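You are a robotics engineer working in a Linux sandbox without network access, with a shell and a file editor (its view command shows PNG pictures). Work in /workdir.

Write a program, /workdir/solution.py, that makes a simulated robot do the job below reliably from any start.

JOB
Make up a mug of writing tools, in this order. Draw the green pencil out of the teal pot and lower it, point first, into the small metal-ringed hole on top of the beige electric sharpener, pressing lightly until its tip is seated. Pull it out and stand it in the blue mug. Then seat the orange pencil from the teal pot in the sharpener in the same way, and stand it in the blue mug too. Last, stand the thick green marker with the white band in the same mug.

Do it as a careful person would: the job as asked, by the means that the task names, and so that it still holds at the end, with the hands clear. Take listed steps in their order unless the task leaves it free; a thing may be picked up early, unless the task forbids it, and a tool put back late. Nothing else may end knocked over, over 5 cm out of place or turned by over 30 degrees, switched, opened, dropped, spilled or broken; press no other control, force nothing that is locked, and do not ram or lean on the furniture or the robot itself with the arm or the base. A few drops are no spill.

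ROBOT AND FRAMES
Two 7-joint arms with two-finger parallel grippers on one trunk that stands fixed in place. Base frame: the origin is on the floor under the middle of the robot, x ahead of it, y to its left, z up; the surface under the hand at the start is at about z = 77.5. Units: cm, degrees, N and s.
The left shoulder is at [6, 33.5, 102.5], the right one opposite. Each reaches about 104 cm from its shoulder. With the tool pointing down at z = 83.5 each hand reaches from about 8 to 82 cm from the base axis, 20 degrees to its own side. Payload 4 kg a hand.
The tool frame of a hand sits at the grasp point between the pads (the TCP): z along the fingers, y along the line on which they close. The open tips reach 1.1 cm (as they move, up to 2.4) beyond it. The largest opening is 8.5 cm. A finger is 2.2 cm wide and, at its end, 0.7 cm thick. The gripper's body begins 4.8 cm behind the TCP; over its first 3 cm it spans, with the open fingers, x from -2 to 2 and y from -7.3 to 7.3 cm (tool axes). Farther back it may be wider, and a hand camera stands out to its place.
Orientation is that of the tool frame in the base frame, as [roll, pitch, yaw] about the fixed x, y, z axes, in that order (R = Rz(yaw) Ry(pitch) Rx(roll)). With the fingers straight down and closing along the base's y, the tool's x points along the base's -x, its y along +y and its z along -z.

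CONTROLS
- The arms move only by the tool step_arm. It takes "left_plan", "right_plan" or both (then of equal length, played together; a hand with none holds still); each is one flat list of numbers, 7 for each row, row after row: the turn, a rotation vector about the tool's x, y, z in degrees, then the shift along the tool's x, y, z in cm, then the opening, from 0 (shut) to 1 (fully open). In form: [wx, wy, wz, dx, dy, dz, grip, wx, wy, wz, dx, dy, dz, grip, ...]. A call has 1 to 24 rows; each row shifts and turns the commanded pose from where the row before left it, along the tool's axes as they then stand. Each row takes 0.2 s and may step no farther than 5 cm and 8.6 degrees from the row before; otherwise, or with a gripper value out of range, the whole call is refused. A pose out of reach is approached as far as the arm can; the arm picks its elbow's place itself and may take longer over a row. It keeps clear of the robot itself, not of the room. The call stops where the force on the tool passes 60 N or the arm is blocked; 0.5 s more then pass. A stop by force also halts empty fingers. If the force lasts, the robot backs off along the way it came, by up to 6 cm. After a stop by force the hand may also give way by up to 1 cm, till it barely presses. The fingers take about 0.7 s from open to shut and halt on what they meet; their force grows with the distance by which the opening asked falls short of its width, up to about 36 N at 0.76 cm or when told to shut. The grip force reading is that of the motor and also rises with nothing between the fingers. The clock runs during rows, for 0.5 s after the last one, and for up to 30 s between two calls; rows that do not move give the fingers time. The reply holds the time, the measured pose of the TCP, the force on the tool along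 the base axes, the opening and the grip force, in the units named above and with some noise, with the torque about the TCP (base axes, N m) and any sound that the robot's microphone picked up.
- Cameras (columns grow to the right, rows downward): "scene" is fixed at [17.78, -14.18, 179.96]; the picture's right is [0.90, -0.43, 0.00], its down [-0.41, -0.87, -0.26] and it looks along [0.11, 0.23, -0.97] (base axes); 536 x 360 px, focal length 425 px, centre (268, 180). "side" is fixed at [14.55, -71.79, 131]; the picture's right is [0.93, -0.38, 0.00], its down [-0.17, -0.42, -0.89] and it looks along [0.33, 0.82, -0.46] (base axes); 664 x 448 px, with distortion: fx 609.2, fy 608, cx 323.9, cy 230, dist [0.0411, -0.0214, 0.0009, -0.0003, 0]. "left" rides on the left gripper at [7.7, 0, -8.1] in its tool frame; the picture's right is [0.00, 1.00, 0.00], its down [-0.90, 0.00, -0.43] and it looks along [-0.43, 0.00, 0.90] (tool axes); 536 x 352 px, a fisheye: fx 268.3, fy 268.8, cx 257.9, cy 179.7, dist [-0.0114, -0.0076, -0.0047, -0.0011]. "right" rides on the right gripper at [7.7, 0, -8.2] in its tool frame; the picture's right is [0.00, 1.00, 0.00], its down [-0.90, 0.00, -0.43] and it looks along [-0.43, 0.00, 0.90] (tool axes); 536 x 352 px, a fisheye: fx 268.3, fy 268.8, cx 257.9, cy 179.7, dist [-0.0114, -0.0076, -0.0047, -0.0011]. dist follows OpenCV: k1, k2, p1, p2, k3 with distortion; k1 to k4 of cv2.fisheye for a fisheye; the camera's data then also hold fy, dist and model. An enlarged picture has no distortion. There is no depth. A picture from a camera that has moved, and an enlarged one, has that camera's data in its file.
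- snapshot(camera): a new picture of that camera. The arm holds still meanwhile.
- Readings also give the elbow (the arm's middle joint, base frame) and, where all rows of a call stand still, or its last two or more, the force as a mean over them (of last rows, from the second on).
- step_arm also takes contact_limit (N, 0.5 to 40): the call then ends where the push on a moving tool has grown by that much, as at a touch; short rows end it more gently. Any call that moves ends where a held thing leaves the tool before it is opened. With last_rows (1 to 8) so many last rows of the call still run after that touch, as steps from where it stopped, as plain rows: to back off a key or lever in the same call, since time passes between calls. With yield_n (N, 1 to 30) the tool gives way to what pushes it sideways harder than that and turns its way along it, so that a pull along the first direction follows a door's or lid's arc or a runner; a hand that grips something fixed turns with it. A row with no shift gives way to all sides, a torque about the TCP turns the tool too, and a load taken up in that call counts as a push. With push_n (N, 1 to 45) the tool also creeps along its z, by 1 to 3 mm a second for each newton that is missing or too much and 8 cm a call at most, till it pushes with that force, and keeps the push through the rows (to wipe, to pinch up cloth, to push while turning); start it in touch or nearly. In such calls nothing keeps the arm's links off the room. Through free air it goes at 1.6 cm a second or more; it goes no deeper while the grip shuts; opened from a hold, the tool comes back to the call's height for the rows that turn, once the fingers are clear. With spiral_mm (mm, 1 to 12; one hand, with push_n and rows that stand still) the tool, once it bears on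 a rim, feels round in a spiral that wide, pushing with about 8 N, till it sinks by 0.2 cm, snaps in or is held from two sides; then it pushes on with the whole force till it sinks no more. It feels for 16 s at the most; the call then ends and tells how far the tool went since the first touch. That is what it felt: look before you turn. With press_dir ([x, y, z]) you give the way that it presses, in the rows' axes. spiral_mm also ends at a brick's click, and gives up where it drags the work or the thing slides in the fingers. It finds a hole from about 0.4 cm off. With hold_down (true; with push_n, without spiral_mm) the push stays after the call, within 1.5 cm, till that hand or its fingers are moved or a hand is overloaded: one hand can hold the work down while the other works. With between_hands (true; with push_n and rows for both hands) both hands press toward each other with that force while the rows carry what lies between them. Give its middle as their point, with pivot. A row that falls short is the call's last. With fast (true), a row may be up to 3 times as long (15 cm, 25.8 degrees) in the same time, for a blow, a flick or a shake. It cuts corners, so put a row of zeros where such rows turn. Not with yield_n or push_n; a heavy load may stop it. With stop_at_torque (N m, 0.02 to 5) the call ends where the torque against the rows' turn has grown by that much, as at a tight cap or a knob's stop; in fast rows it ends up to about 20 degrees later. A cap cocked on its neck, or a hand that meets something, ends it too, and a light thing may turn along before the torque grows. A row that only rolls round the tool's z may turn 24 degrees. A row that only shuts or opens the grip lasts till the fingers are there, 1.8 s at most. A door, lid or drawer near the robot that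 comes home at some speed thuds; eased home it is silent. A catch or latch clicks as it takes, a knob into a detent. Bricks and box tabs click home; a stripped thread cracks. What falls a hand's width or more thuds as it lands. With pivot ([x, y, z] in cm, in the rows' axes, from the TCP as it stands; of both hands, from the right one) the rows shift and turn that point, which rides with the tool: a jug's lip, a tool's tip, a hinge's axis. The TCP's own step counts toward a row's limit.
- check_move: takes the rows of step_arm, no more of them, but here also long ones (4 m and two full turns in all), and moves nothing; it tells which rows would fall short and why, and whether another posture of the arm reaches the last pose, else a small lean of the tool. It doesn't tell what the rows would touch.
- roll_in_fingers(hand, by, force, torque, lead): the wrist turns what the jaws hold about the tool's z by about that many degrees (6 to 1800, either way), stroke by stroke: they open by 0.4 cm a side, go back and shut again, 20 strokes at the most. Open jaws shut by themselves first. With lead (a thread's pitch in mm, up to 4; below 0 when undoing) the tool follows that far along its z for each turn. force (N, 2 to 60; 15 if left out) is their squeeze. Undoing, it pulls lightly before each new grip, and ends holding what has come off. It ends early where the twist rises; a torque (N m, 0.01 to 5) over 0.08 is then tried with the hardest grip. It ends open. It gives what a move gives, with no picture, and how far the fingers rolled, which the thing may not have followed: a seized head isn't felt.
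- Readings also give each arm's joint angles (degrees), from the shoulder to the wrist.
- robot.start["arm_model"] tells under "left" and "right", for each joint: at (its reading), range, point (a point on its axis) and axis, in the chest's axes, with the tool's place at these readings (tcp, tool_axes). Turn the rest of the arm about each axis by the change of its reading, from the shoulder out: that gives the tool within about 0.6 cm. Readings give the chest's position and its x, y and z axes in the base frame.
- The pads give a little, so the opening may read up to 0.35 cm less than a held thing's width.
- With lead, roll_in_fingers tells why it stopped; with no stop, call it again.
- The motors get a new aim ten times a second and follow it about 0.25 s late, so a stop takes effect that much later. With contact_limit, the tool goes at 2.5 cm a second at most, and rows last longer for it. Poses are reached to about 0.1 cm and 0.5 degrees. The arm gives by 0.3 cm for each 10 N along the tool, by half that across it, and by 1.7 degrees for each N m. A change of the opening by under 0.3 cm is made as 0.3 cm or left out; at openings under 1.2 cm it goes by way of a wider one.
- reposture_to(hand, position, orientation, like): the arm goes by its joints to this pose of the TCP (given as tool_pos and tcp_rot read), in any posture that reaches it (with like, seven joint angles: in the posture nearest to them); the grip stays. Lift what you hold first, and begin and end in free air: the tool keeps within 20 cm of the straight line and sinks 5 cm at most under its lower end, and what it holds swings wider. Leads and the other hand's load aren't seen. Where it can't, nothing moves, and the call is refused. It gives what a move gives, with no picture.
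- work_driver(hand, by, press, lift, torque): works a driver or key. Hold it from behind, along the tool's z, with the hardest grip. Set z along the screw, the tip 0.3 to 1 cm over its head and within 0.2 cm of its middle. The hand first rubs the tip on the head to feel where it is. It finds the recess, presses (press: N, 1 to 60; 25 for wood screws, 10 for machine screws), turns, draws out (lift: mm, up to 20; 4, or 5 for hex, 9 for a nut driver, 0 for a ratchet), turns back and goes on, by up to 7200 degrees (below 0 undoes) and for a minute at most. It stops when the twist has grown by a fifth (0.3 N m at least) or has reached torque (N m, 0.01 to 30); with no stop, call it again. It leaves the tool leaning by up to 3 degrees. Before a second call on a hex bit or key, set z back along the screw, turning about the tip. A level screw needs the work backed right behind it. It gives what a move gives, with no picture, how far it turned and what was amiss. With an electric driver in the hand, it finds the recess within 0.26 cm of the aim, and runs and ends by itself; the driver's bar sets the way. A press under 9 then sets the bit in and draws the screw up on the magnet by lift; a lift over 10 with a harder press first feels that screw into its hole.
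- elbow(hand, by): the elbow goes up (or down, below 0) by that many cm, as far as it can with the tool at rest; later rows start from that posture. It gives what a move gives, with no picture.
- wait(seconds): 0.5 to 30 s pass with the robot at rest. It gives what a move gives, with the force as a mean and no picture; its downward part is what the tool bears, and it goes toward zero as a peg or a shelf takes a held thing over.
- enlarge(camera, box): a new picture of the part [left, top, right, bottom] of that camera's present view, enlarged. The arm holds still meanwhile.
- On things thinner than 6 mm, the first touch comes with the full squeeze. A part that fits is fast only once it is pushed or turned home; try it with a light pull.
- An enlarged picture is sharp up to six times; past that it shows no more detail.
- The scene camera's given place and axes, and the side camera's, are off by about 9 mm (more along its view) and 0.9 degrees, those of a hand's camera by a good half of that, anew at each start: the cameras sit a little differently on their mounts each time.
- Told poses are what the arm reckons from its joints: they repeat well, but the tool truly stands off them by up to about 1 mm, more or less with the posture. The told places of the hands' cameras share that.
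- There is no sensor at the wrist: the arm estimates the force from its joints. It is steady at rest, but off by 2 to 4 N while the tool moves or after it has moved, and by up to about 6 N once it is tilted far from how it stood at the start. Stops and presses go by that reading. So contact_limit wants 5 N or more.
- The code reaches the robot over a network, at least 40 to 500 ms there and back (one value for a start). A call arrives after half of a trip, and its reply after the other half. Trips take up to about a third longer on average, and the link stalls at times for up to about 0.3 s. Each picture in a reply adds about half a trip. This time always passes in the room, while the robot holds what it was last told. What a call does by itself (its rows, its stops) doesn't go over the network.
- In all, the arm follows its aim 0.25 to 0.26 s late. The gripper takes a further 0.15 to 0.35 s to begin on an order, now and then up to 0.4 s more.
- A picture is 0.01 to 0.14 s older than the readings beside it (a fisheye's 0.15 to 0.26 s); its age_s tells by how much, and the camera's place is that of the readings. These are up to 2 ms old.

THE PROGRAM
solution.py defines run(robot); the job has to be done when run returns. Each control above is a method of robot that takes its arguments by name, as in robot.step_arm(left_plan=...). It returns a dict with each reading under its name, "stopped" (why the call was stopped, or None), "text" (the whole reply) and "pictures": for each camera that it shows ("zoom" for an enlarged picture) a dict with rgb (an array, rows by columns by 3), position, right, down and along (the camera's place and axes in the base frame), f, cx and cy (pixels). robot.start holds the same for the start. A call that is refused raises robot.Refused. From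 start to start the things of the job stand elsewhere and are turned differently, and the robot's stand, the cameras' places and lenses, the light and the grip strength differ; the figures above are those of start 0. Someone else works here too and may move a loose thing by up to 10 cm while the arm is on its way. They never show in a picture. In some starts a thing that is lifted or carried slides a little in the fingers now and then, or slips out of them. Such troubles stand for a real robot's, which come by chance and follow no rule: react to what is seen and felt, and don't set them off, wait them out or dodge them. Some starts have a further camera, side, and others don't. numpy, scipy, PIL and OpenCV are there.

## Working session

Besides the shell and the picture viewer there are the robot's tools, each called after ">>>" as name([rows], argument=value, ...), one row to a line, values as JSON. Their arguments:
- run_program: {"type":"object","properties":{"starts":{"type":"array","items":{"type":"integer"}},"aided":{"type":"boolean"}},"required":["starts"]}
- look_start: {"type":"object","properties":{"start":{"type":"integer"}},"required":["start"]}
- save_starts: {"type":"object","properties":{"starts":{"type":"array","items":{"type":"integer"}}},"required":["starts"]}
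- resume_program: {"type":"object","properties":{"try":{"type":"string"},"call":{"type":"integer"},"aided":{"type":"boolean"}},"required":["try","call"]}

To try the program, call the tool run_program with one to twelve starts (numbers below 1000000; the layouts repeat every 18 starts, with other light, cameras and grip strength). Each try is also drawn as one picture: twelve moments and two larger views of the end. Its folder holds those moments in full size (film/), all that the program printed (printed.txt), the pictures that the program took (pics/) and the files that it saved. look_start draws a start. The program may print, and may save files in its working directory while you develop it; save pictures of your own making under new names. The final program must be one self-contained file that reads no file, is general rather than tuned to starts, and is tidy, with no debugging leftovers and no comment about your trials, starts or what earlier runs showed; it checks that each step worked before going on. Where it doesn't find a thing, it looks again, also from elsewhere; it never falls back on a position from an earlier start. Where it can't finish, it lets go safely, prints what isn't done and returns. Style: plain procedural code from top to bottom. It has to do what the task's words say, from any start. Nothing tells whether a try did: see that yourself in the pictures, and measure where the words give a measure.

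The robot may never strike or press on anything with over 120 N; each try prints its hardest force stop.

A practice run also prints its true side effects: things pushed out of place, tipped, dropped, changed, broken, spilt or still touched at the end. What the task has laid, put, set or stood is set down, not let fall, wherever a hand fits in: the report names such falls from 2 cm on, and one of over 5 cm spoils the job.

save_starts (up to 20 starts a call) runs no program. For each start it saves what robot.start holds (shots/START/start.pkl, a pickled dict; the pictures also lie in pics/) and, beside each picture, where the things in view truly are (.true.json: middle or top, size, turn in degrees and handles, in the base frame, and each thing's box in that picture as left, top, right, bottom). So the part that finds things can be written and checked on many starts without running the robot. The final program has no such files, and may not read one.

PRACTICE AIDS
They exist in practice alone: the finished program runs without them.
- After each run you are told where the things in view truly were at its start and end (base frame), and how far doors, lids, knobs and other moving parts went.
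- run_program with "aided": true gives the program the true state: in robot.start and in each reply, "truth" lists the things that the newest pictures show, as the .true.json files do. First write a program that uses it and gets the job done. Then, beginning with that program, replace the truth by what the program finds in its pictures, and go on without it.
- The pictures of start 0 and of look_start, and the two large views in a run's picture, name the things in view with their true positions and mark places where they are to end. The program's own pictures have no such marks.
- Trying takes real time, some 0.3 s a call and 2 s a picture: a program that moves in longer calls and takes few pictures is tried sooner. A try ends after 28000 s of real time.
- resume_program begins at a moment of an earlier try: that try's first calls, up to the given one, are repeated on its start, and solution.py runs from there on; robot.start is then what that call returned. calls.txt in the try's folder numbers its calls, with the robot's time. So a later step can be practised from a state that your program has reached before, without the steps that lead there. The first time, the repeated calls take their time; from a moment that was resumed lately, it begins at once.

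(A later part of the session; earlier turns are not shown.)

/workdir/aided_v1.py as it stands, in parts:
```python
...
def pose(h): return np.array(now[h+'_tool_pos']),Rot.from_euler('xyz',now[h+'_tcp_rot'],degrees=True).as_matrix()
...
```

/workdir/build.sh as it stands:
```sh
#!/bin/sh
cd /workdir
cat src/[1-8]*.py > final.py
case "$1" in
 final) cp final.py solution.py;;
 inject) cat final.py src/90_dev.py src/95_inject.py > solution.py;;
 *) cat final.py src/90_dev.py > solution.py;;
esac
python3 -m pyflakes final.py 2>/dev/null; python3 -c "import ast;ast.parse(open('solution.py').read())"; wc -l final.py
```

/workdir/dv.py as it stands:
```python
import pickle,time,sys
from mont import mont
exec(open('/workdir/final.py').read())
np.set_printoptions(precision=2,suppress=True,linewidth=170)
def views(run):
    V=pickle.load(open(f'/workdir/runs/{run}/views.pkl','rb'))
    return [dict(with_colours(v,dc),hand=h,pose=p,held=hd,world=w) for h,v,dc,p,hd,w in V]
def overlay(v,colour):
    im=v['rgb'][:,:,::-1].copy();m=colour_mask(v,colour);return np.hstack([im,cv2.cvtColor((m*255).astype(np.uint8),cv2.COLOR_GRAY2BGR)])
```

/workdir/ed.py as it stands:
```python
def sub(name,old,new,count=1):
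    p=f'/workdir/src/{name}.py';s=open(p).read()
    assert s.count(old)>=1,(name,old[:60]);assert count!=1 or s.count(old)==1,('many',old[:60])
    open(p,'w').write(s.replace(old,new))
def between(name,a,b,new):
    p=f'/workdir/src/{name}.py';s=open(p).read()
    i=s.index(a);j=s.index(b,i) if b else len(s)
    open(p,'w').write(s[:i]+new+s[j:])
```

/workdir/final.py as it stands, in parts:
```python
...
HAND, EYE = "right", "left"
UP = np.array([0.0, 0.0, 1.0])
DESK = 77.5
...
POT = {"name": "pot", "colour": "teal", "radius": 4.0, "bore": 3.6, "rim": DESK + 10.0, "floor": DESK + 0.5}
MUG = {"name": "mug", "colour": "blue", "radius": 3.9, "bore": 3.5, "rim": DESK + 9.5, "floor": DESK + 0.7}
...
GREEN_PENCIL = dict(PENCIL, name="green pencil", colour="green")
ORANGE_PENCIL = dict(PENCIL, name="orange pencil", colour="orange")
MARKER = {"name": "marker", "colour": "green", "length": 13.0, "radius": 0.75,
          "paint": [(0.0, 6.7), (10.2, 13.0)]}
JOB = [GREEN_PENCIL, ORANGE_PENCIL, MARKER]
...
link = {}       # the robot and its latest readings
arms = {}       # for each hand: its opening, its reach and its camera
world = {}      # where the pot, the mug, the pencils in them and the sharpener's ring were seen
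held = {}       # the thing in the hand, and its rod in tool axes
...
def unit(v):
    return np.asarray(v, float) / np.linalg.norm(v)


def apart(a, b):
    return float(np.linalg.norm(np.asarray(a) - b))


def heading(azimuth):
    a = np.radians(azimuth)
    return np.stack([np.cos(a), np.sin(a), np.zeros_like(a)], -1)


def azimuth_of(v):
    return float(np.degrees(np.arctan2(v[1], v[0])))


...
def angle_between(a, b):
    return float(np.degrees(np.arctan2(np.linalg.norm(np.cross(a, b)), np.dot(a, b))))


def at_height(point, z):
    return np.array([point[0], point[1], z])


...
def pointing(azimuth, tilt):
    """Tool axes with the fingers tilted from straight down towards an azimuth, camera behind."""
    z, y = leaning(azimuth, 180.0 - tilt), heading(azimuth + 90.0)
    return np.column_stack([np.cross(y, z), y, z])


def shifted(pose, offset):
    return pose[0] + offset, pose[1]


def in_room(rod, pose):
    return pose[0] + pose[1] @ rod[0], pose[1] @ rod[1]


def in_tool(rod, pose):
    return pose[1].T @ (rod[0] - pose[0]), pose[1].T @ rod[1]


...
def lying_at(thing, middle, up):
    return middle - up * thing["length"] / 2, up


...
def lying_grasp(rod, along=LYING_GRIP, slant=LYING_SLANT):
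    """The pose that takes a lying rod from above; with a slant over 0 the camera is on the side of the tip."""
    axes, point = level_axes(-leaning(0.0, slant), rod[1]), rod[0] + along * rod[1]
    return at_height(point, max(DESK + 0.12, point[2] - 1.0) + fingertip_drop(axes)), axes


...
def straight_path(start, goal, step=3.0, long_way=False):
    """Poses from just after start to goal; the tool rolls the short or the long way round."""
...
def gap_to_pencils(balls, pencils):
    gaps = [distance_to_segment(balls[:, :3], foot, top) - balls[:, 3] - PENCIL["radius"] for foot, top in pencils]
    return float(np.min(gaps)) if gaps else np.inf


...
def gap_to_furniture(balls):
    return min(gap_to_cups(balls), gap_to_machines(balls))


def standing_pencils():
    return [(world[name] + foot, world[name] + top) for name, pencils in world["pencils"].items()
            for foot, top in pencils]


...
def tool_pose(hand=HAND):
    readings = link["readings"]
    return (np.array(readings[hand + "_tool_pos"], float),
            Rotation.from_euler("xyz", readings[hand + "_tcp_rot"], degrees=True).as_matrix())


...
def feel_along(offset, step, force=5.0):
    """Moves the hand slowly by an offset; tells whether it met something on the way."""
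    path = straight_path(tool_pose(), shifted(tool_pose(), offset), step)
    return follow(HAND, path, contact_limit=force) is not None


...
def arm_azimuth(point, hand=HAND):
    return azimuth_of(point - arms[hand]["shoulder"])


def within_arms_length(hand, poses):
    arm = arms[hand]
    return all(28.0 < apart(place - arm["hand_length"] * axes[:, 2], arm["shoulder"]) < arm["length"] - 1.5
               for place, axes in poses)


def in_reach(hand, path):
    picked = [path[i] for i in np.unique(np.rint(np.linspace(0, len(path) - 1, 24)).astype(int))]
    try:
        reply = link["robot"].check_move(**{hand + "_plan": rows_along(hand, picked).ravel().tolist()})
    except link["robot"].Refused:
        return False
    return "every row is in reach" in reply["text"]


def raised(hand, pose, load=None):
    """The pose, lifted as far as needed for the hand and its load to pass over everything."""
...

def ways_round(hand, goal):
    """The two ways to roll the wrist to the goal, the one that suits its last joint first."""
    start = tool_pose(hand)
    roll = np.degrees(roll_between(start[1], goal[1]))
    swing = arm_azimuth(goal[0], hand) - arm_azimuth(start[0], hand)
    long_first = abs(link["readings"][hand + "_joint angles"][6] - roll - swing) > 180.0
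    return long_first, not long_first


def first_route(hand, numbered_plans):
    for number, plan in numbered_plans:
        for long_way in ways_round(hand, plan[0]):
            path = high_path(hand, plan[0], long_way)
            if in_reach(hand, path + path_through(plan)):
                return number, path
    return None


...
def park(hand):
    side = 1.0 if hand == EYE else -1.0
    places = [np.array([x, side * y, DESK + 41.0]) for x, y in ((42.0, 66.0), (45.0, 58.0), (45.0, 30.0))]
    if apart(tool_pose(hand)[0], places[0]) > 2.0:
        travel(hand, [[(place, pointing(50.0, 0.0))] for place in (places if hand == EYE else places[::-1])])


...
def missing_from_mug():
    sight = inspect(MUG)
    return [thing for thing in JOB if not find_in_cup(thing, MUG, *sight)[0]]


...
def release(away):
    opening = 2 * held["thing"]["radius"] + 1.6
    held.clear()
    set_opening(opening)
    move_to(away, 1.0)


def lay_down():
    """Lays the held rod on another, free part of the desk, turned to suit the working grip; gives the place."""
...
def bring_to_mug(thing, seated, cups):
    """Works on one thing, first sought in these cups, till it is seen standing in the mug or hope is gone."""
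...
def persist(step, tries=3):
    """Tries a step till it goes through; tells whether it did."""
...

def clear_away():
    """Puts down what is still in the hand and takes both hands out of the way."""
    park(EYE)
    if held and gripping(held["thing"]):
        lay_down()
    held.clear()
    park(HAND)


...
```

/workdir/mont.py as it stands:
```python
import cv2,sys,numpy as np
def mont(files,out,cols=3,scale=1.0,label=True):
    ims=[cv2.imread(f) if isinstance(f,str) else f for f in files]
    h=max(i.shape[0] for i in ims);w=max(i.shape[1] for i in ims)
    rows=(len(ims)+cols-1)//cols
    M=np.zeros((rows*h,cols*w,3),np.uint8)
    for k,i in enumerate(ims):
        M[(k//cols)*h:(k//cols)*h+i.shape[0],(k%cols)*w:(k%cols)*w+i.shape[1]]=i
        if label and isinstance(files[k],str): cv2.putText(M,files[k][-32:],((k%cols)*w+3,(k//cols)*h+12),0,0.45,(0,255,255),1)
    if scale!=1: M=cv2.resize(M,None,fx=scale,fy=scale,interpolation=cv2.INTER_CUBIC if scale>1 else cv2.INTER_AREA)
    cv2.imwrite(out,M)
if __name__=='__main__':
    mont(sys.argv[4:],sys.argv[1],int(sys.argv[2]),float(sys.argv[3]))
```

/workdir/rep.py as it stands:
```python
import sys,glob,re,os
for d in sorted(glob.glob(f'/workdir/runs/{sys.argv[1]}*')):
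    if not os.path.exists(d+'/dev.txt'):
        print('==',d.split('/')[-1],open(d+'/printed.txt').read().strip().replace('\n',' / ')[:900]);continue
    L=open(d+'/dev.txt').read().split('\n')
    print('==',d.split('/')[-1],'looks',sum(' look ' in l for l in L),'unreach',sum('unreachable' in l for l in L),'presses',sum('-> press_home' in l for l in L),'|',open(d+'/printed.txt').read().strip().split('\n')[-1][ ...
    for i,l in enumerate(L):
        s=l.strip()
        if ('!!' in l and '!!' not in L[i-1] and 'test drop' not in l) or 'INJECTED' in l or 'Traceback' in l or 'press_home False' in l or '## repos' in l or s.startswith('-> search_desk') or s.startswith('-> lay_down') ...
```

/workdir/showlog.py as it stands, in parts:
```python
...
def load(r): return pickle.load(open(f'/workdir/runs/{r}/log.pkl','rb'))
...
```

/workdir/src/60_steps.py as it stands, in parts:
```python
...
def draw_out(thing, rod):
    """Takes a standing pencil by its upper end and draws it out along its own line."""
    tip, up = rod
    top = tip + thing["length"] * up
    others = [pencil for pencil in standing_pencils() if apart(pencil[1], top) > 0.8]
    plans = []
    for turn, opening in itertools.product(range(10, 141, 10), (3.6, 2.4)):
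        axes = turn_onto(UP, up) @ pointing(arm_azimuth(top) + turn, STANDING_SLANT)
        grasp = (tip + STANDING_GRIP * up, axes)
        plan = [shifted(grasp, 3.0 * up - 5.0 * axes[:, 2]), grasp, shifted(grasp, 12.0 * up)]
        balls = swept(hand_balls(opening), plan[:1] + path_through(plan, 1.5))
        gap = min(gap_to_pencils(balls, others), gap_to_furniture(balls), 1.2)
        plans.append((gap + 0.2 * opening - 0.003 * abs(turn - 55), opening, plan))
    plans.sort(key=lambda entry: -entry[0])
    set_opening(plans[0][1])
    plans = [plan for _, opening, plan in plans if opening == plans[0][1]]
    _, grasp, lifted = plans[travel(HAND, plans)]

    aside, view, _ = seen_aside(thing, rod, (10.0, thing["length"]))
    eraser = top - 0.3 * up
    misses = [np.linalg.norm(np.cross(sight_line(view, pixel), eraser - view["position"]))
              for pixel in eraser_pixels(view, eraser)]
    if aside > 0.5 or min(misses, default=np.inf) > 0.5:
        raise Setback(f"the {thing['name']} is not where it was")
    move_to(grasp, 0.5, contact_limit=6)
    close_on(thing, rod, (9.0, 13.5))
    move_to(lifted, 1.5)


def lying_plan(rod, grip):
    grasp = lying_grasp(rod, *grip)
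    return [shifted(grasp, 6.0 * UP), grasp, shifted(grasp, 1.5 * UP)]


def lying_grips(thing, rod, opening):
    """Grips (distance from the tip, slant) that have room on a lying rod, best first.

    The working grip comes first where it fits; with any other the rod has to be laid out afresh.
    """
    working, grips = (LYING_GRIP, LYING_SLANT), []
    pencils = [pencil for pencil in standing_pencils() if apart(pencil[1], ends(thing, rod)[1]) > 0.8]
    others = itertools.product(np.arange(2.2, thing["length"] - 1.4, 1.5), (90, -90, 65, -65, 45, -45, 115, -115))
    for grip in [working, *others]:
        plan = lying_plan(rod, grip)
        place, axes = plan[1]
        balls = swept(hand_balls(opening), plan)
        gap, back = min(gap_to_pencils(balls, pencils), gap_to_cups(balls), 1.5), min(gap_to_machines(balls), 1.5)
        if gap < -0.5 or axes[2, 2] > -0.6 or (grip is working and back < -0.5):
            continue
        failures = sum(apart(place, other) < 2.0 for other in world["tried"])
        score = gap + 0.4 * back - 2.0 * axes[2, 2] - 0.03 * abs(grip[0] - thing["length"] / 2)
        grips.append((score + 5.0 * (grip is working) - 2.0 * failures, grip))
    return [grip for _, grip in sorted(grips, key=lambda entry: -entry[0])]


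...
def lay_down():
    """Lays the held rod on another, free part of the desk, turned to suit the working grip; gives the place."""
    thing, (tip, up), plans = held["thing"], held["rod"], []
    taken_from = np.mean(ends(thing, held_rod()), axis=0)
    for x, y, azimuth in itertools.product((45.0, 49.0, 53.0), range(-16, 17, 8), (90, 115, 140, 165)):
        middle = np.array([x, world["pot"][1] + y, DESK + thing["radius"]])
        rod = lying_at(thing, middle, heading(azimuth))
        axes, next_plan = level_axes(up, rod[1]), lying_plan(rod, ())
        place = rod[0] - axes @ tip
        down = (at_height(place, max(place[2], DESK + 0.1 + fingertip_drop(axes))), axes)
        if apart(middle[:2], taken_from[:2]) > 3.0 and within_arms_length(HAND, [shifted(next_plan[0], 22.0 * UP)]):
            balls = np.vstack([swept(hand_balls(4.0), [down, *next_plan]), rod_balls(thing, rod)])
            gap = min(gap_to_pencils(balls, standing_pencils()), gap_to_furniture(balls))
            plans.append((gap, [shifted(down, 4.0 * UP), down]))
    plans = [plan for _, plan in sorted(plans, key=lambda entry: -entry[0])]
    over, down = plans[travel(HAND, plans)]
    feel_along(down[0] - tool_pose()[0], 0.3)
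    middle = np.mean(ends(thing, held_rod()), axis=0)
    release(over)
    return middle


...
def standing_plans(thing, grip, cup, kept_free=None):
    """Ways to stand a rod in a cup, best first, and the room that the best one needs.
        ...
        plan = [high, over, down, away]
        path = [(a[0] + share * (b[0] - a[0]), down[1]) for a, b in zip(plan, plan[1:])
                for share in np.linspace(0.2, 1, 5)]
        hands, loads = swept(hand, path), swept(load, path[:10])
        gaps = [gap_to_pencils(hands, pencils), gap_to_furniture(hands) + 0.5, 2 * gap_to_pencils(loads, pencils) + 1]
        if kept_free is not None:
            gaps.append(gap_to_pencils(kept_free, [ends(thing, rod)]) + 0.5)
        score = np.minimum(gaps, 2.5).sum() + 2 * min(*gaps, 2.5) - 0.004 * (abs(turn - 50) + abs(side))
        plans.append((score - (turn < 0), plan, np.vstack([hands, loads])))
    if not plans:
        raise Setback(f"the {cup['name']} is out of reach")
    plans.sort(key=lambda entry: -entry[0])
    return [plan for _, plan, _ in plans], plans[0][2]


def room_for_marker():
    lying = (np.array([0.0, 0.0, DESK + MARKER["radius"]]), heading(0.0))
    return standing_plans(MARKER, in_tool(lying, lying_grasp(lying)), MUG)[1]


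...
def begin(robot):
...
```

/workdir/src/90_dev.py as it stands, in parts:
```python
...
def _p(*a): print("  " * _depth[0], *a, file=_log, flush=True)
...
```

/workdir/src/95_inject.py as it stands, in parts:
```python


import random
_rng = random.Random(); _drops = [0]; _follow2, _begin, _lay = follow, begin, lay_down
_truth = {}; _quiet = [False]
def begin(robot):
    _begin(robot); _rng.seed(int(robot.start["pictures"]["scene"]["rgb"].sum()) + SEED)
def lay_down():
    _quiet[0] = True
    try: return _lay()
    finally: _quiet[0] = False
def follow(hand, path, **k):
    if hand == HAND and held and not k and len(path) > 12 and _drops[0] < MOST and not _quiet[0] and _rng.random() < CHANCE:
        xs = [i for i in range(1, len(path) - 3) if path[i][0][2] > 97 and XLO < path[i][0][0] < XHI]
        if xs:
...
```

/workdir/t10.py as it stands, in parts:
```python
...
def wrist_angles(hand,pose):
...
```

```bash
cd /workdir && python3 - <<'E'
import pickle,numpy as np
s=pickle.load(open('shots/0/start.pkl','rb'))
m=s['arm_model']['right']
for k,v in m.items(): print(k,np.round(np.array(v),2).tolist())
E
python3 t10.py 2>&1 | head -70
```

```text
at [-1.44, 14.52, -33.97, 75.51, 8.09, 92.18, 148.62]
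range [[-175.0, 175.0], [-126.0, 126.0], [-175.0, 175.0], [2.0, 145.0], [-175.0, 175.0], [-117.0, 117.0], [-175.0, 175.0]]
point [[6.0, -33.0, -12.84], [5.99, -33.54, 0.0], [11.24, -34.31, 20.37], [16.18, -33.9, 40.82], [33.64, -22.53, 41.77], [42.67, -17.01, 42.2], [42.7, -16.98, 25.45]]
axis [[0.0, 0.0, 1.0], [0.03, 1.0, 0.0], [-0.25, 0.01, -0.97], [-0.52, 0.84, 0.14], [-0.85, -0.52, -0.04], [-0.52, 0.85, -0.0], [-0.0, -0.0, 1.0]]
42.07419755622203 31.446726379704455
1 [-3.54 -0.01  3.97  8.96 22.02] [-179.58 -178.51 -175.33  -15.61  179.8 ]
-1 [-174.27 -154.63   79.11  163.73  178.57] [-141.45 -108.11  -23.54   74.48  149.15]
[-15.6  -12.    -5.25  -2.49  -1.22]
start1014 stand_in [  77   46   23   32  -15   72 -166] [  74. -172.]
start1014 stand_in [  80   45   22   50  -15   55 -164] [  59. -174.]
start1014 stand_in [  80   50   20   61  -17   39 -162] [  44. -176.]
start1014 take_lying [  8  36  38 135 -65  71 174] [ 63. 143.]
start1014 take_lying [-22  43  -4 135 -67  43 175] [ 55. 153.]
start2029 stand_in [  82   40   22   43  -14   69 -164] [  73. -172.]
start2029 stand_in [  80   54   22   30  -16   67 -167] [  70. -173.]
start2029 stand_in [  81   56   20   46  -17   50 -164] [  53. -173.]
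start2029 stand_in [  66   37   20   50  -36   68 -149] [  69. -158.]
start2029 stand_in [  67   51   19   39  -37   64 -152] [  65. -160.]
start2029 stand_in [  67   54   16   54  -43   49 -141] [  49. -152.]
start2029 take_lying [  5  31  21 137 -71  59 168] [ 59. 139.]
start2029 take_lying [-25  45 -20 137 -76  31 175] [ 52. 152.]
start2029 stand_in [  86   32   29   78  -52   27 -128] [  27. -158.]
start2029 stand_in [  75   36   11   86  -65   13 -108] [  16. -148.]
start2029 stand_in [ 47  53 -38  90 -52 -19 -97] [  5. -76.]
start3026 take_lying [ -2  37  36 131 -58  72 176] [ 67. 146.]
start3026 take_lying [-25  43   4 132 -59  50 176] [ 59. 155.]
start4042 stand_in [  76   40   15   42  -17   66 -149] [  70. -155.]
start4042 stand_in [  77   40   13   59  -19   50 -145] [  55. -153.]
start4042 stand_in [  76   45   10   71  -22   33 -140] [  39. -151.]
start4042 take_lying [  6  36  36 135 -65  70 174] [ 63. 143.]
start4042 take_lying [-25  43  -7 135 -66  41 175] [ 56. 154.]
start5012 take_lying [  9  36  39 135 -65  70 174] [ 63. 142.]
start5012 take_lying [-22  43  -3 135 -67  44 176] [ 56. 153.]
start5015 take_lying [ -6  35  15 126 -61  61 161] [ 64. 140.]
start5015 take_lying [ -8  44  12 127 -68  56 171] [ 57. 149.]
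start5016 stand_in [ 50  30  -5 105 -54  35 -70] [ 44. -83.]
start5016 take_lying [  7  36  38 135 -65  71 175] [ 63. 143.]
start5016 take_lying [-23  43  -4 135 -67  43 175] [ 56. 154.]
start5018 stand_in [  71    1   11  102  -17   42 -141] [  53. -146.]
start5018 stand_in [  69    6    9  115  -28   26 -128] [  38. -141.]
start5018 stand_in [ 47  19 -16 126 -90   6 -62] [  20. -121.]
start5018 take_lying [  7  32  24 138 -71  61 170] [ 59. 140.]
start5018 take_lying [-25  45 -20 137 -76  32 175] [ 52. 152.]
start5020 take_lying [ -1  37  37 131 -58  72 176] [ 67. 146.]
start5020 take_lying [-25  43   4 131 -59  51 175] [ 60. 155.]
start5021 take_lying [  7  36  38 136 -65  71 174] [ 63. 143.]
start5021 take_lying [-22  43  -4 135 -66  43 175] [ 56. 153.]
1_start13 take_lying [  53   63   11   66   22   85 -141] [  93. -143.]
11_start2 take_lying [ 32  27   4 116  28  15 -46] [ 29. -36.]
11_start2 take_lying [ 38  36  13 120  29   1 -49] [ 18. -46.]
11_start2 stand_in [  43   17   -8  104  -41   37 -115] [  47. -124.]
11_start2 stand_in [ 34  29 -21 114 -60  18 -89] [  33. -104.]
11_start2 stand_in [ -5  24 -89 104  36  38 175] [  45. -142.]
11_start2 stand_in [  4  29 -78 115  58  26 155] [  31. -134.]
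11_start2 stand_in [ 21  34 -55 125 117  17  99] [  16. -104.]
11_start2 take_lying [ -2  36  36 131 -58  72 174] [ 67. 145.]
11_start2 take_lying [-24  43   5 131 -59  51 175] [ 59. 154.]
11_start9 stand_in [ 52   1   3 124 -48  37 -90] [  48. -107.]
11_start9 stand_in [ 48  16  -2 135 -89  25 -44] [ 32. -84.]
11_start9 take_lying [  56   50   29   69  -25   61 -168] [ 64. 176.]
11_start9 take_lying [  54   54   26   72  -26   53 -166] [ 57. 176.]
11_start9 take_lying [  6  35  35 135 -65  69 173] [ 63. 143.]
11_start9 take_lying [-24  43  -5 135 -67  42 176] [ 55. 154.]Traceback (most recent call last):
    return bound(*args, **kwds)
numpy._core._exceptions._UFuncOutputCastingError: Cannot cast ufunc 'multiply' output from dtype('float64') to dtype('bool') with casting rule 'same_kind'

During handling of the above exception, another exception occurred:

Traceback (most recent call last):
  File "<stdin>", line 4, in <module>
numpy._core._exceptions._UFuncOutputCastingError: Cannot cast ufunc 'multiply' output from dtype('float64') to dtype('bool') with casting rule 'same_kind'
```

```bash
cd /workdir && cp -r src src_v2 && python3 - <<'E'
from ed import *
between('30_arms','def ways_round','def first_route','''def ways_round(hand, goal):
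    """The two ways to roll the wrist to the goal, the one that suits its last joint first."""
    start = tool_pose(hand)
    rolls = [wrist_angles(hand, pose)[1] for pose in [start] + straight_path(start, goal)]
    long_first = abs(np.unwrap([link["readings"][hand + "_joint angles"][6], *rolls], period=360.0)[-1]) > 180.0
    return long_first, not long_first


''')
sub('30_arms','def in_reach(hand, path):','''def wrist_angles(hand, pose):
    """About how far the wrist is bent and how far it is rolled at a pose, with the elbow on top."""
    arm, (place, axes) = arms[hand], pose
    reach = place - arm["hand_length"] * axes[:, 2] - arm["shoulder"]
    bend = np.arccos(min(np.linalg.norm(reach) / arm["length"], 1.0))
    forearm = axes.T @ Rotation.from_rotvec(bend * unit(np.cross(UP, reach))).apply(reach)
    return angle_between(forearm, UP), azimuth_of(forearm)


def awkwardness(poses):
    """Grows from 0 as the wrist gets so straight that its joints have to spin."""
    return max(0.0, 40.0 - min(wrist_angles(HAND, pose)[0] for pose in poses)) / 10.0


def in_reach(hand, path):''')
sub('60_steps','plans.append((score - (turn < 0), plan,','plans.append((score - (turn < 0) - awkwardness(plan), plan,')
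sub('60_steps','plans.append((gap + 0.2 * opening - 0.003 * abs(turn - 55), opening, plan))','plans.append((gap + 0.2 * opening - 0.003 * abs(turn - 55) - 0.3 * awkwardness(plan), opening, plan))')
E
./build.sh && cat t9.py dv.py && cat > t11.py <<'E'
from dv import *
class R: start=pickle.load(open('shots/0/start.pkl','rb'))
begin(R)
world['pot']=np.array([41,-10,87.5])
rod=(np.array([40,0,78.]),UP); grasp=(rod[0]+14.8*UP,pointing(60,32)); grip=in_tool(rod,grasp)
lying=(np.array([0,0,DESK+.75]),heading(0.)); mg=in_tool(lying,lying_grasp(lying))
for m in ([23.6,6],[24,20],[30,10],[39.5,10],[39.5,42],[24,42],[30,25]):
    world['mug']=np.array([*m,87.]); world['pencils']={}
    out=[]
    for th,g in ((GREEN_PENCIL,grip),(ORANGE_PENCIL,grip),(MARKER,mg)):
        P,_=standing_plans(th,g,MUG,room_for_marker() if th is not MARKER else None)
        p=P[0]; r=in_room(g,p[2])
        out.append((round(azimuth_of(p[2][1][:,2])-arm_azimuth(world['mug'])),[tuple(np.round(wrist_angles(HAND,q)).astype(int).tolist()) for q in p[2:3]]))
        if th is not MARKER:
            world['pencils'].setdefault('mug',[]).append((r[0]-world['mug'],r[0]+17.6*r[1]-world['mug']))
    print(m,out)
E
python3 t11.py
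```

```text
1335 final.py
from dv import *
class R: start=pickle.load(open('shots/0/start.pkl','rb'))
begin(R); print({k:arms[HAND][k] for k in ('shoulder','length','hand_length')})
for run,i,rod in (('010_start9',36,(np.array([48.03,-10.71,77.88]),np.array([0,1.,0]))),('010_start13',46,(np.array([51.02,3.48,77.7]),unit([-.35,.94,0])))):
    world.update(views(run)[i]['world']); world['tried']=[]
    g=lying_grips(GREEN_PENCIL,rod,3.4); print(g[:3])
    plan=lying_plan(rod,()); b=swept(hand_balls(3.4),plan)
    print(gap_to_pencils(b,standing_pencils()),gap_to_cups(b),gap_to_machines(b),[apart(p-arms[HAND]['hand_length']*a[:,2],arms[HAND]['shoulder']) for p,a in [raised(HAND,plan[0]),*plan]])
import pickle,time,sys
from mont import mont
exec(open('/workdir/final.py').read())
np.set_printoptions(precision=2,suppress=True,linewidth=170)
def views(run):
    V=pickle.load(open(f'/workdir/runs/{run}/views.pkl','rb'))
    return [dict(with_colours(v,dc),hand=h,pose=p,held=hd,world=w) for h,v,dc,p,hd,w in V]
def overlay(v,colour):
    im=v['rgb'][:,:,::-1].copy();m=colour_mask(v,colour);return np.hstack([im,cv2.cvtColor((m*255).astype(np.uint8),cv2.COLOR_GRAY2BGR)])
[23.6, 6] [(-236, [(101, -50)]), (46, [(54, -87)]), (-46, [(59, 58)])]
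[24, 20] [(64, [(62, -82)]), (52, [(55, -69)]), (81, [(86, -68)])]
[30, 10] [(64, [(59, -78)]), (52, [(55, -64)]), (81, [(84, -61)])]
[39.5, 10] [(64, [(61, -81)]), (52, [(55, -68)]), (81, [(86, -66)])]
[39.5, 42] [(33, [(48, -114)]), (-4, [(48, -175)]), (42, [(56, -104)])]
[24, 42] [(-4, [(41, -176)]), (39, [(52, -99)]), (55, [(70, -96)])]
[30, 25] [(64, [(66, -86)]), (52, [(56, -74)]), (79, [(89, -72)])]
```

```bash
cd /workdir && python3 rep.py 00[78] | grep == ; cat > t12.py <<'E'
from dv import *
import glob
class R: start=pickle.load(open('shots/0/start.pkl','rb'))
begin(R)
W=[]
for d in sorted(glob.glob('runs/00[78]*')):
    V=pickle.load(open(d+'/views.pkl','rb'))
    w=np.array([v[3][0]-arms[HAND]['hand_length']*v[3][1][:,2] for v in V if v[0]=='right'])
    r=np.linalg.norm(w[:,:2],axis=1); i=r.argmin(); print(d,V[-1][5]['mug'],r.min().round(1),w[i])
E
python3 t12.py
```

```text
== 007_start1014 looks 68 unreach 0 presses 2 | All three stand in the mug.
== 007_start2029 looks 61 unreach 0 presses 2 | All three stand in the mug.
== 007_start3026 looks 62 unreach 0 presses 2 | All three stand in the mug.
== 007_start4042 looks 63 unreach 0 presses 2 | All three stand in the mug.
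== 008_start5012 looks 61 unreach 0 presses 2 | All three stand in the mug.
== 008_start5015 looks 59 unreach 0 presses 2 | All three stand in the mug.
== 008_start5016 looks 61 unreach 0 presses 2 | All three stand in the mug.
== 008_start5018 looks 59 unreach 0 presses 2 | All three stand in the mug.
== 008_start5020 looks 63 unreach 0 presses 2 | All three stand in the mug.
== 008_start5021 looks 73 unreach 0 presses 2 | All three stand in the mug.
runs/007_start1014 [37.43 38.34 87.  ] 32.7 [ 32.53  -3.36 133.94]
runs/007_start2029 [33.36 43.5  87.  ] 28.7 [ 24.68  14.64 129.2 ]
runs/007_start3026 [28.35 15.24 87.  ] 25.0 [ 24.36  -5.53 133.29]
runs/007_start4042 [31.76 39.15 87.  ] 32.4 [ 32.2   -3.22 133.99]
runs/008_start5012 [30.38 26.82 87.  ] 28.2 [ 27.65   5.79 133.39]
runs/008_start5015 [34.3  20.01 87.  ] 29.5 [ 29.45  -0.94 133.31]
runs/008_start5016 [26.25 23.19 87.  ] 24.3 [ 24.18   1.96 133.27]
runs/008_start5018 [27.95 14.68 87.  ] 22.2 [ 21.45  -5.64 128.52]
runs/008_start5020 [27.14 27.96 87.  ] 26.2 [ 25.41   6.53 133.25]
runs/008_start5021 [29.56 21.89 87.  ] 26.6 [ 26.6    0.71 133.24]
```

```bash
cd /workdir && python3 - <<'E'
from ed import *
between('30_arms','def within_arms_length','def in_reach','''def wrist_place(hand, pose):
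    return pose[0] - arms[hand]["hand_length"] * pose[1][:, 2]


def within_arms_length(hand, poses):
    arm = arms[hand]
    return all(28.0 < apart(wrist_place(hand, pose), arm["shoulder"]) < arm["length"] - 1.5 for pose in poses)


def wrist_angles(hand, pose):
    """About how far the wrist is bent and how far it is rolled at a pose, with the elbow on top."""
    reach = wrist_place(hand, pose) - arms[hand]["shoulder"]
    bend = np.arccos(min(np.linalg.norm(reach) / arms[hand]["length"], 1.0))
    forearm = pose[1].T @ Rotation.from_rotvec(bend * unit(np.cross(UP, reach))).apply(reach)
    return angle_between(forearm, UP), azimuth_of(forearm)


def awkwardness(poses):
    """Grows from 0 as the wrist nears the trunk, or gets so straight that its joints have to spin."""
    bend = min(wrist_angles(HAND, pose)[0] for pose in poses)
    ahead = min(wrist_place(HAND, pose)[0] for pose in poses)
    return max(0.0, 40.0 - bend) / 10.0 + max(0.0, 18.0 - ahead) / 4.0


''')
sub('60_steps','''    others = itertools.product(np.arange(2.2, thing["length"] - 1.4, 1.5), (90, -90, 65, -65, 45, -45, 115, -115))
''','''    others = itertools.product(np.arange(2.2, thing["length"] - 1.4, 1.5), (45, 65, 90, 115, -65, -90, -115, -135))
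''')
sub('60_steps','''        if gap < -0.5 or axes[2, 2] > -0.6 or (grip is working and back < -0.5):
            continue
''','''        lowest = np.min(balls[:, 2] - balls[:, 3])
        if gap < -0.5 or lowest < DESK - 0.1 or axes[2, 2] > -0.6 or (grip is working and back < -0.5):
            continue
''')
sub('60_steps','''        grips.append((score + 5.0 * (grip is working) - 2.0 * failures, grip))''','''        grips.append((score + 5.0 * (grip is working) - 2.0 * failures - 0.3 * awkwardness(plan), grip))''')
sub('60_steps','''            gap = min(gap_to_pencils(balls, standing_pencils()), gap_to_furniture(balls))
            plans.append((gap, [shifted(down, 4.0 * UP), down]))''','''            gap = min(gap_to_pencils(balls, standing_pencils()), gap_to_furniture(balls), 4.0)
            plans.append((gap - 0.02 * apart(middle, taken_from) - awkwardness([down]), [shifted(down, 4.0 * UP), down]))''')
E
./build.sh; python3 t11.py; cat > t13.py <<'E'
from dv import *
class R: start=pickle.load(open('shots/0/start.pkl','rb'))
begin(R)
world['pot']=np.array([41,-10,87.5]); world['mug']=np.array([28,20,87.]); 
for th in (GREEN_PENCIL,MARKER):
  for mid in ([43,35],[50,0],[25,-5],[55,30]):
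    for az in range(0,360,60):
        rod=lying_at(th,np.array([*mid,DESK+th['radius']]),heading(az))
        g=lying_grips(th,rod,2*th['radius']+2.6)
        ok=[x for x in g if within_arms_length(HAND,[raised(HAND,lying_plan(rod,x)[0]),*lying_plan(rod,x)])]
        print(th['name'][:3],mid,az,len(g),len(ok),[(round(float(a),1),b) for a,b in ok[:2]], sorted({b for a,b in g}))
E
python3 t13.py
```

```text
1340 final.py
[23.6, 6] [(-236, [(101, -50)]), (46, [(54, -87)]), (43, [(55, -38)])]
[24, 20] [(64, [(62, -82)]), (52, [(55, -69)]), (81, [(86, -68)])]
[30, 10] [(64, [(59, -78)]), (52, [(55, -64)]), (81, [(84, -61)])]
[39.5, 10] [(64, [(61, -81)]), (52, [(55, -68)]), (81, [(86, -66)])]
[39.5, 42] [(33, [(48, -114)]), (-4, [(48, -175)]), (42, [(56, -104)])]
[24, 42] [(8, [(46, -154)]), (39, [(52, -99)]), (55, [(70, -96)])]
[30, 25] [(64, [(66, -86)]), (52, [(56, -74)]), (79, [(89, -72)])]
gre [43, 35] 0 80 1 [(2.2, -135)] [-135, -115, -90, -65, 45, 65, 90, 115]
gre [43, 35] 60 72 13 [(8.2, -115), (9.7, -115)] [-135, -115, -90, -65, 45.0, 65, 90, 115]
gre [43, 35] 120 81 6 [(8.2, -135), (9.7, -135)] [-135, -115, -90, -65, 45.0, 65, 90, 115]
gre [43, 35] 180 81 2 [(14.2, 45), (15.7, 45)] [-135, -115, -90, -65, 45.0, 65, 90, 115]
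gre [43, 35] 240 70 14 [(8.2, 65), (9.7, 65)] [-135, -115, -90, -65, 45, 65, 90, 115]
gre [43, 35] 300 81 7 [(12.4, 45.0), (8.2, 45)] [-135, -115, -90, -65, 45.0, 65, 90, 115]
gre [50, 0] 0 74 57 [(8.2, 90), (9.7, 90)] [-135, -115, -90, -65, 45, 65, 90, 115]
gre [50, 0] 60 55 35 [(8.2, -90), (9.7, -90)] [-135, -115, -90, -65, 45, 65, 90, 115]
gre [50, 0] 120 81 81 [(12.4, 45.0), (8.2, 90)] [-135, -115, -90, -65, 45.0, 65, 90, 115]
gre [50, 0] 180 73 57 [(8.2, -90), (9.7, -90)] [-135, -115, -90, -65, 45, 65, 90, 115]
gre [50, 0] 240 54 34 [(8.2, 90), (9.7, 90)] [-135, -115, -90, -65, 45, 65, 90, 115]
gre [50, 0] 300 80 80 [(8.2, 90), (8.2, -90)] [-135, -115, -90, -65, 45, 65, 90, 115]
gre [25, -5] 0 68 68 [(8.2, 90), (8.2, -90)] [-135, -115, -90, -65, 45, 65, 90, 115]
gre [25, -5] 60 81 53 [(12.4, 45.0), (8.2, 90)] [-135, -115, -90, -65, 45.0, 65, 90, 115]
gre [25, -5] 120 81 81 [(12.4, 45.0), (8.2, 90)] [-135, -115, -90, -65, 45.0, 65, 90, 115]
gre [25, -5] 180 69 69 [(12.4, 45.0), (8.2, 90)] [-135, -115, -90, -65, 45.0, 65, 90, 115]
gre [25, -5] 240 81 52 [(8.2, 90), (8.2, -90)] [-135, -115, -90, -65, 45.0, 65, 90, 115]
gre [25, -5] 300 81 81 [(12.4, 45.0), (8.2, 90)] [-135, -115, -90, -65, 45.0, 65, 90, 115]
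gre [55, 30] 0 80 5 [(8.2, -135), (6.7, -135)] [-135, -115, -90, -65, 45, 65, 90, 115]
gre [55, 30] 60 80 20 [(5.2, 115), (5.2, -115)] [-135, -115, -90, -65, 45, 65, 90, 115]
gre [55, 30] 120 81 0 [] [-135, -115, -90, -65, 45.0, 65, 90, 115]
gre [55, 30] 180 81 6 [(12.4, 45.0), (9.7, 45)] [-135, -115, -90, -65, 45.0, 65, 90, 115]
gre [55, 30] 240 81 21 [(12.4, 45.0), (11.2, 65)] [-135, -115, -90, -65, 45.0, 65, 90, 115]
gre [55, 30] 300 80 0 [] [-135, -115, -90, -65, 45, 65, 90, 115]
mar [43, 35] 0 56 0 [] [-135, -115, -90, -65, 45, 65, 90, 115]
mar [43, 35] 60 52 12 [(6.7, -115), (5.2, -115)] [-135, -115, -90, -65, 45.0, 65, 90, 115]
mar [43, 35] 120 57 4 [(6.7, -135), (5.2, -135)] [-135, -115, -90, -65, 45.0, 65, 90, 115]
mar [43, 35] 180 57 1 [(12.4, 45.0)] [-135, -115, -90, -65, 45.0, 65, 90, 115]
mar [43, 35] 240 51 12 [(6.7, 65), (5.2, 65)] [-135, -115, -90, -65, 45, 65, 90, 115]
mar [43, 35] 300 57 5 [(12.4, 45.0), (6.7, 45)] [-135, -115, -90, -65, 45.0, 65, 90, 115]
mar [50, 0] 0 52 39 [(6.7, 90), (5.2, 90)] [-135, -115, -90, -65, 45, 65, 90, 115]
mar [50, 0] 60 37 22 [(6.7, -90), (5.2, -90)] [-135, -115, -90, -65, 45, 65, 90, 115]
mar [50, 0] 120 57 57 [(12.4, 45.0), (6.7, 90)] [-135, -115, -90, -65, 45.0, 65, 90, 115]
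mar [50, 0] 180 52 39 [(6.7, -90), (8.2, -90)] [-135, -115, -90, -65, 45, 65, 90, 115]
mar [50, 0] 240 37 22 [(6.7, 90), (5.2, 90)] [-135, -115, -90, -65, 45, 65, 90, 115]
mar [50, 0] 300 56 56 [(6.7, 90), (6.7, -90)] [-135, -115, -90, -65, 45, 65, 90, 115]
mar [25, -5] 0 49 49 [(6.7, 90), (6.7, -90)] [-135, -115, -90, -65, 45, 65, 90, 115]
mar [25, -5] 60 57 36 [(12.4, 45.0), (6.7, 90)] [-135, -115, -90, -65, 45.0, 65, 90, 115]
mar [25, -5] 120 57 57 [(12.4, 45.0), (6.7, 90)] [-135, -115, -90, -65, 45.0, 65, 90, 115]
mar [25, -5] 180 51 51 [(12.4, 45.0), (6.7, 90)] [-135, -115, -90, -65, 45.0, 65, 90, 115]
mar [25, -5] 240 57 35 [(6.7, 90), (6.7, -90)] [-135, -115, -90, -65, 45.0, 65, 90, 115]
mar [25, -5] 300 57 57 [(12.4, 45.0), (6.7, 90)] [-135, -115, -90, -65, 45.0, 65, 90, 115]
mar [55, 30] 0 56 4 [(6.7, -135), (5.2, -135)] [-135, -115, -90, -65, 45, 65, 90, 115]
mar [55, 30] 60 56 13 [(3.7, 115), (3.7, -115)] [-135, -115, -90, -65, 45, 65, 90, 115]
mar [55, 30] 120 57 0 [] [-135, -115, -90, -65, 45.0, 65, 90, 115]
mar [55, 30] 180 57 5 [(12.4, 45.0), (6.7, 45)] [-135, -115, -90, -65, 45.0, 65, 90, 115]
mar [55, 30] 240 57 16 [(12.4, 45.0), (9.7, 65)] [-135, -115, -90, -65, 45.0, 65, 90, 115]
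mar [55, 30] 300 56 0 [] [-135, -115, -90, -65, 45, 65, 90, 115]
```

```bash
cd /workdir && cat > t14.py <<'E'
from dv import *
import json,glob
class R: start=pickle.load(open('shots/0/start.pkl','rb'))
begin(R)
world['pot']=np.array([41,-10,87.5])
rod=(np.array([40,0,78.]),UP); grasp=(rod[0]+14.8*UP,pointing(60,32)); grip=in_tool(rod,grasp)
lying=(np.array([0,0,DESK+.75]),heading(0.)); mg=in_tool(lying,lying_grasp(lying))
S=arms[HAND]['shoulder']
for d in range(80,98,2):
    world['mug']=at_height(S+d*heading(68),87.); world['pencils']={}; o=[]
    for th,g in ((GREEN_PENCIL,grip),(MARKER,mg)):
        try: o.append(len(standing_plans(th,g,MUG)[0]))
        except Setback: o.append(0)
    print(d,o)
for s in range(18):
    f=glob.glob(f'shots/{s}/**/*scene.true.json',recursive=True)
    if not f: continue
    T=json.load(open(f[0])); T=T['things'] if isinstance(T,dict) and 'things' in T else T
    for t in T:
        if 'mug' in t['name']:
            p=np.array(t.get('middle',t.get('top'))); print(s,t['name'],p,round(apart(p[:2],S[:2]),1))
E
python3 t14.py
```

```text
80 [59, 114]
82 [45, 99]
84 [36, 86]
86 [25, 69]
88 [14, 57]
90 [4, 45]
92 [0, 32]
94 [0, 20]
96 [0, 13]
0 mug blue [28.3 31.7 78.2] 69.0Traceback (most recent call last):
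  File "/workdir/t14.py", line 21, in <module>
    p=np.array(t.get('middle',t.get('top'))); print(s,t['name'],p,round(apart(p[:2],S[:2]),1))
                                                                              ~^^^^
IndexError: too many indices for array: array is 0-dimensional, but 1 were indexed
```

```bash
cd /workdir && python3 - <<'E'
import json,glob,numpy as np
for s in range(18):
    f=glob.glob(f'shots/{s}/**/*scene.true.json',recursive=True)
    if not f: continue
    T=json.load(open(f[0])); T=T['things'] if isinstance(T,dict) and 'things' in T else T
    for t in T:
        if t['name']=='mug blue':
            p=np.array(t.get('middle',t.get('top'))); print(s,t['name'],p,round(np.linalg.norm(p[:2]-[6,-33.5]),1))
print([t['name'] for t in T])
E
```

```text
0 mug blue [28.3 31.7 78.2] 68.9
1 mug blue [23.6 12.3 78.2] 49.1
2 mug blue [28.2 15.2 78.2] 53.5
3 mug blue [33.1 29.9 78.2] 68.9
4 mug blue [36.9  7.7 78.2] 51.5
5 mug blue [30.6 11.7 78.2] 51.5
6 mug blue [37.2 38.5 78.2] 78.5
7 mug blue [31.1 19.5 78.2] 58.6
8 mug blue [30.8 26.5 78.2] 64.9
9 mug blue [23.9  6.  78.2] 43.4
10 mug blue [31.8 38.8 78.2] 76.8
11 mug blue [34.6 19.7 78.2] 60.4
12 mug blue [26.2 23.  78.2] 60.0
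13 mug blue [33.3 42.7 78.2] 80.9
14 mug blue [28.2 14.7 78.2] 53.1
15 mug blue [39.5 10.  78.2] 54.9
16 mug blue [27.4 27.6 78.2] 64.7
17 mug blue [30.2 21.6 78.2] 60.2
['pencil', 'pencil sharpener hole', 'mug blue', 'pencil', 'marker', 'pencil', 'pencil', 'pencil', 'mug', 'teal pencil pot', 'store receipt', 'time card', 'index card', 'gift certificate', 'expense card', 'seal embosser lever']
```

View /workdir/start0/pics/000_scene.png

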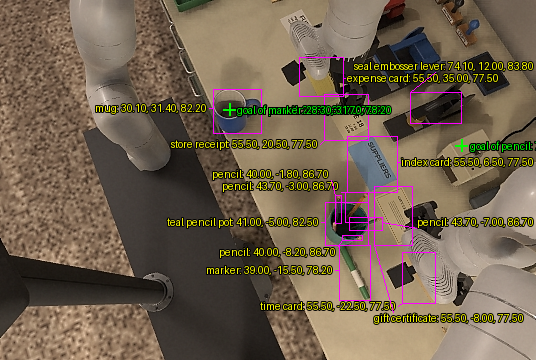

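```bash
cd /workdir && python3 - <<'E'
from ed import *
between('60_steps','def clear_away','', '''def let_go():
    """Puts down what is still in the hand: on a free part of the desk, or else on whatever is right below."""
    with contextlib.suppress(Setback):
        park(EYE)
        lay_down()
    if held:
        feel_along((DESK - tool_pose()[0][2]) * UP, 0.5)
        release(shifted(tool_pose(), 10.0 * UP))


def run(robot):
    begin(robot)
    to_do, seated = list(JOB), [MARKER]
    if persist(survey):
        while to_do and bring_to_mug(to_do[0], seated, [POT]):
            to_do.pop(0)
    if not to_do:
        persist(lambda: to_do.extend(missing_from_mug()))
        to_do = [thing for thing in to_do if not bring_to_mug(thing, seated, [MUG, POT])]
    if held:
        persist(let_go, 1)
    persist(lambda: park(EYE))
    persist(lambda: park(HAND))
    for thing in to_do:
        missed = "stood in the mug" if thing in seated else "seated in the sharpener and stood in the mug"
        print(f"Not done: the {thing['name']} still has to be {missed}.")
    if not to_do:
        print("Both pencils were seated in the sharpener, and all three things stand in the mug.")
''')
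sub('60_steps','''            plans.append((gap - 0.02 * apart(middle, taken_from) - awkwardness([down]), [shifted(down, 4.0 * UP), down]))''','''            score = gap - 0.02 * apart(middle, taken_from) - awkwardness([down])
            plans.append((score, [shifted(down, 4.0 * UP), down]))''')
E
cat > src/96_shift.py <<'E'


import random
_rng = random.Random(); _done = set(); _begin, _locate, _stand, _go, _take = begin, locate, stand_in, go_to_sharpener, take_lying
def begin(robot):
    _begin(robot); _rng.seed(int(robot.start["pictures"]["scene"]["rgb"].sum()))
def _off(key, lo=2.0, hi=9.0):
    if key in _done: return np.zeros(3)
    _done.add(key); o = _rng.uniform(lo, hi) * heading(_rng.uniform(0, 360)); _p("INJECTED SHIFT", key, o); return o
def locate(thing, cups, near):
    cup, rod = _locate(thing, cups, near)
    if cup is POT and thing is ORANGE_PENCIL:
        o = _off("pot"); world["pot"] = world["pot"] + o; rod = (rod[0] + o, rod[1])
    if cup is None and thing is MARKER:
        o = _off("marker"); o[1] = -abs(o[1]); rod = (rod[0] + o, rod[1])
    return cup, rod
def stand_in(cup):
    if held["thing"] is not GREEN_PENCIL: world["mug"] = world["mug"] + _off("mug" + held["thing"]["name"])
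    return _stand(cup)
def go_to_sharpener():
    if held["thing"] is GREEN_PENCIL: world["ring"] = world["ring"] + _off("ring", 2, 7)
    return _go()
def take_lying(thing, rod):
    fit = _take(thing, rod)
    if "slide" not in _done:
        _done.add("slide"); _p("INJECTED SLIDE"); held["rod"] = (held["rod"][0] + 1.5 * held["rod"][1], held["rod"][1])
    return fit
E
sed -i 's| \*) cat| shift) cat final.py src/90_dev.py src/96_shift.py > solution.py;;\n *) cat|' build.sh && ./build.sh shift && awk 'length>120' final.py
```

```text
1346 final.py
```

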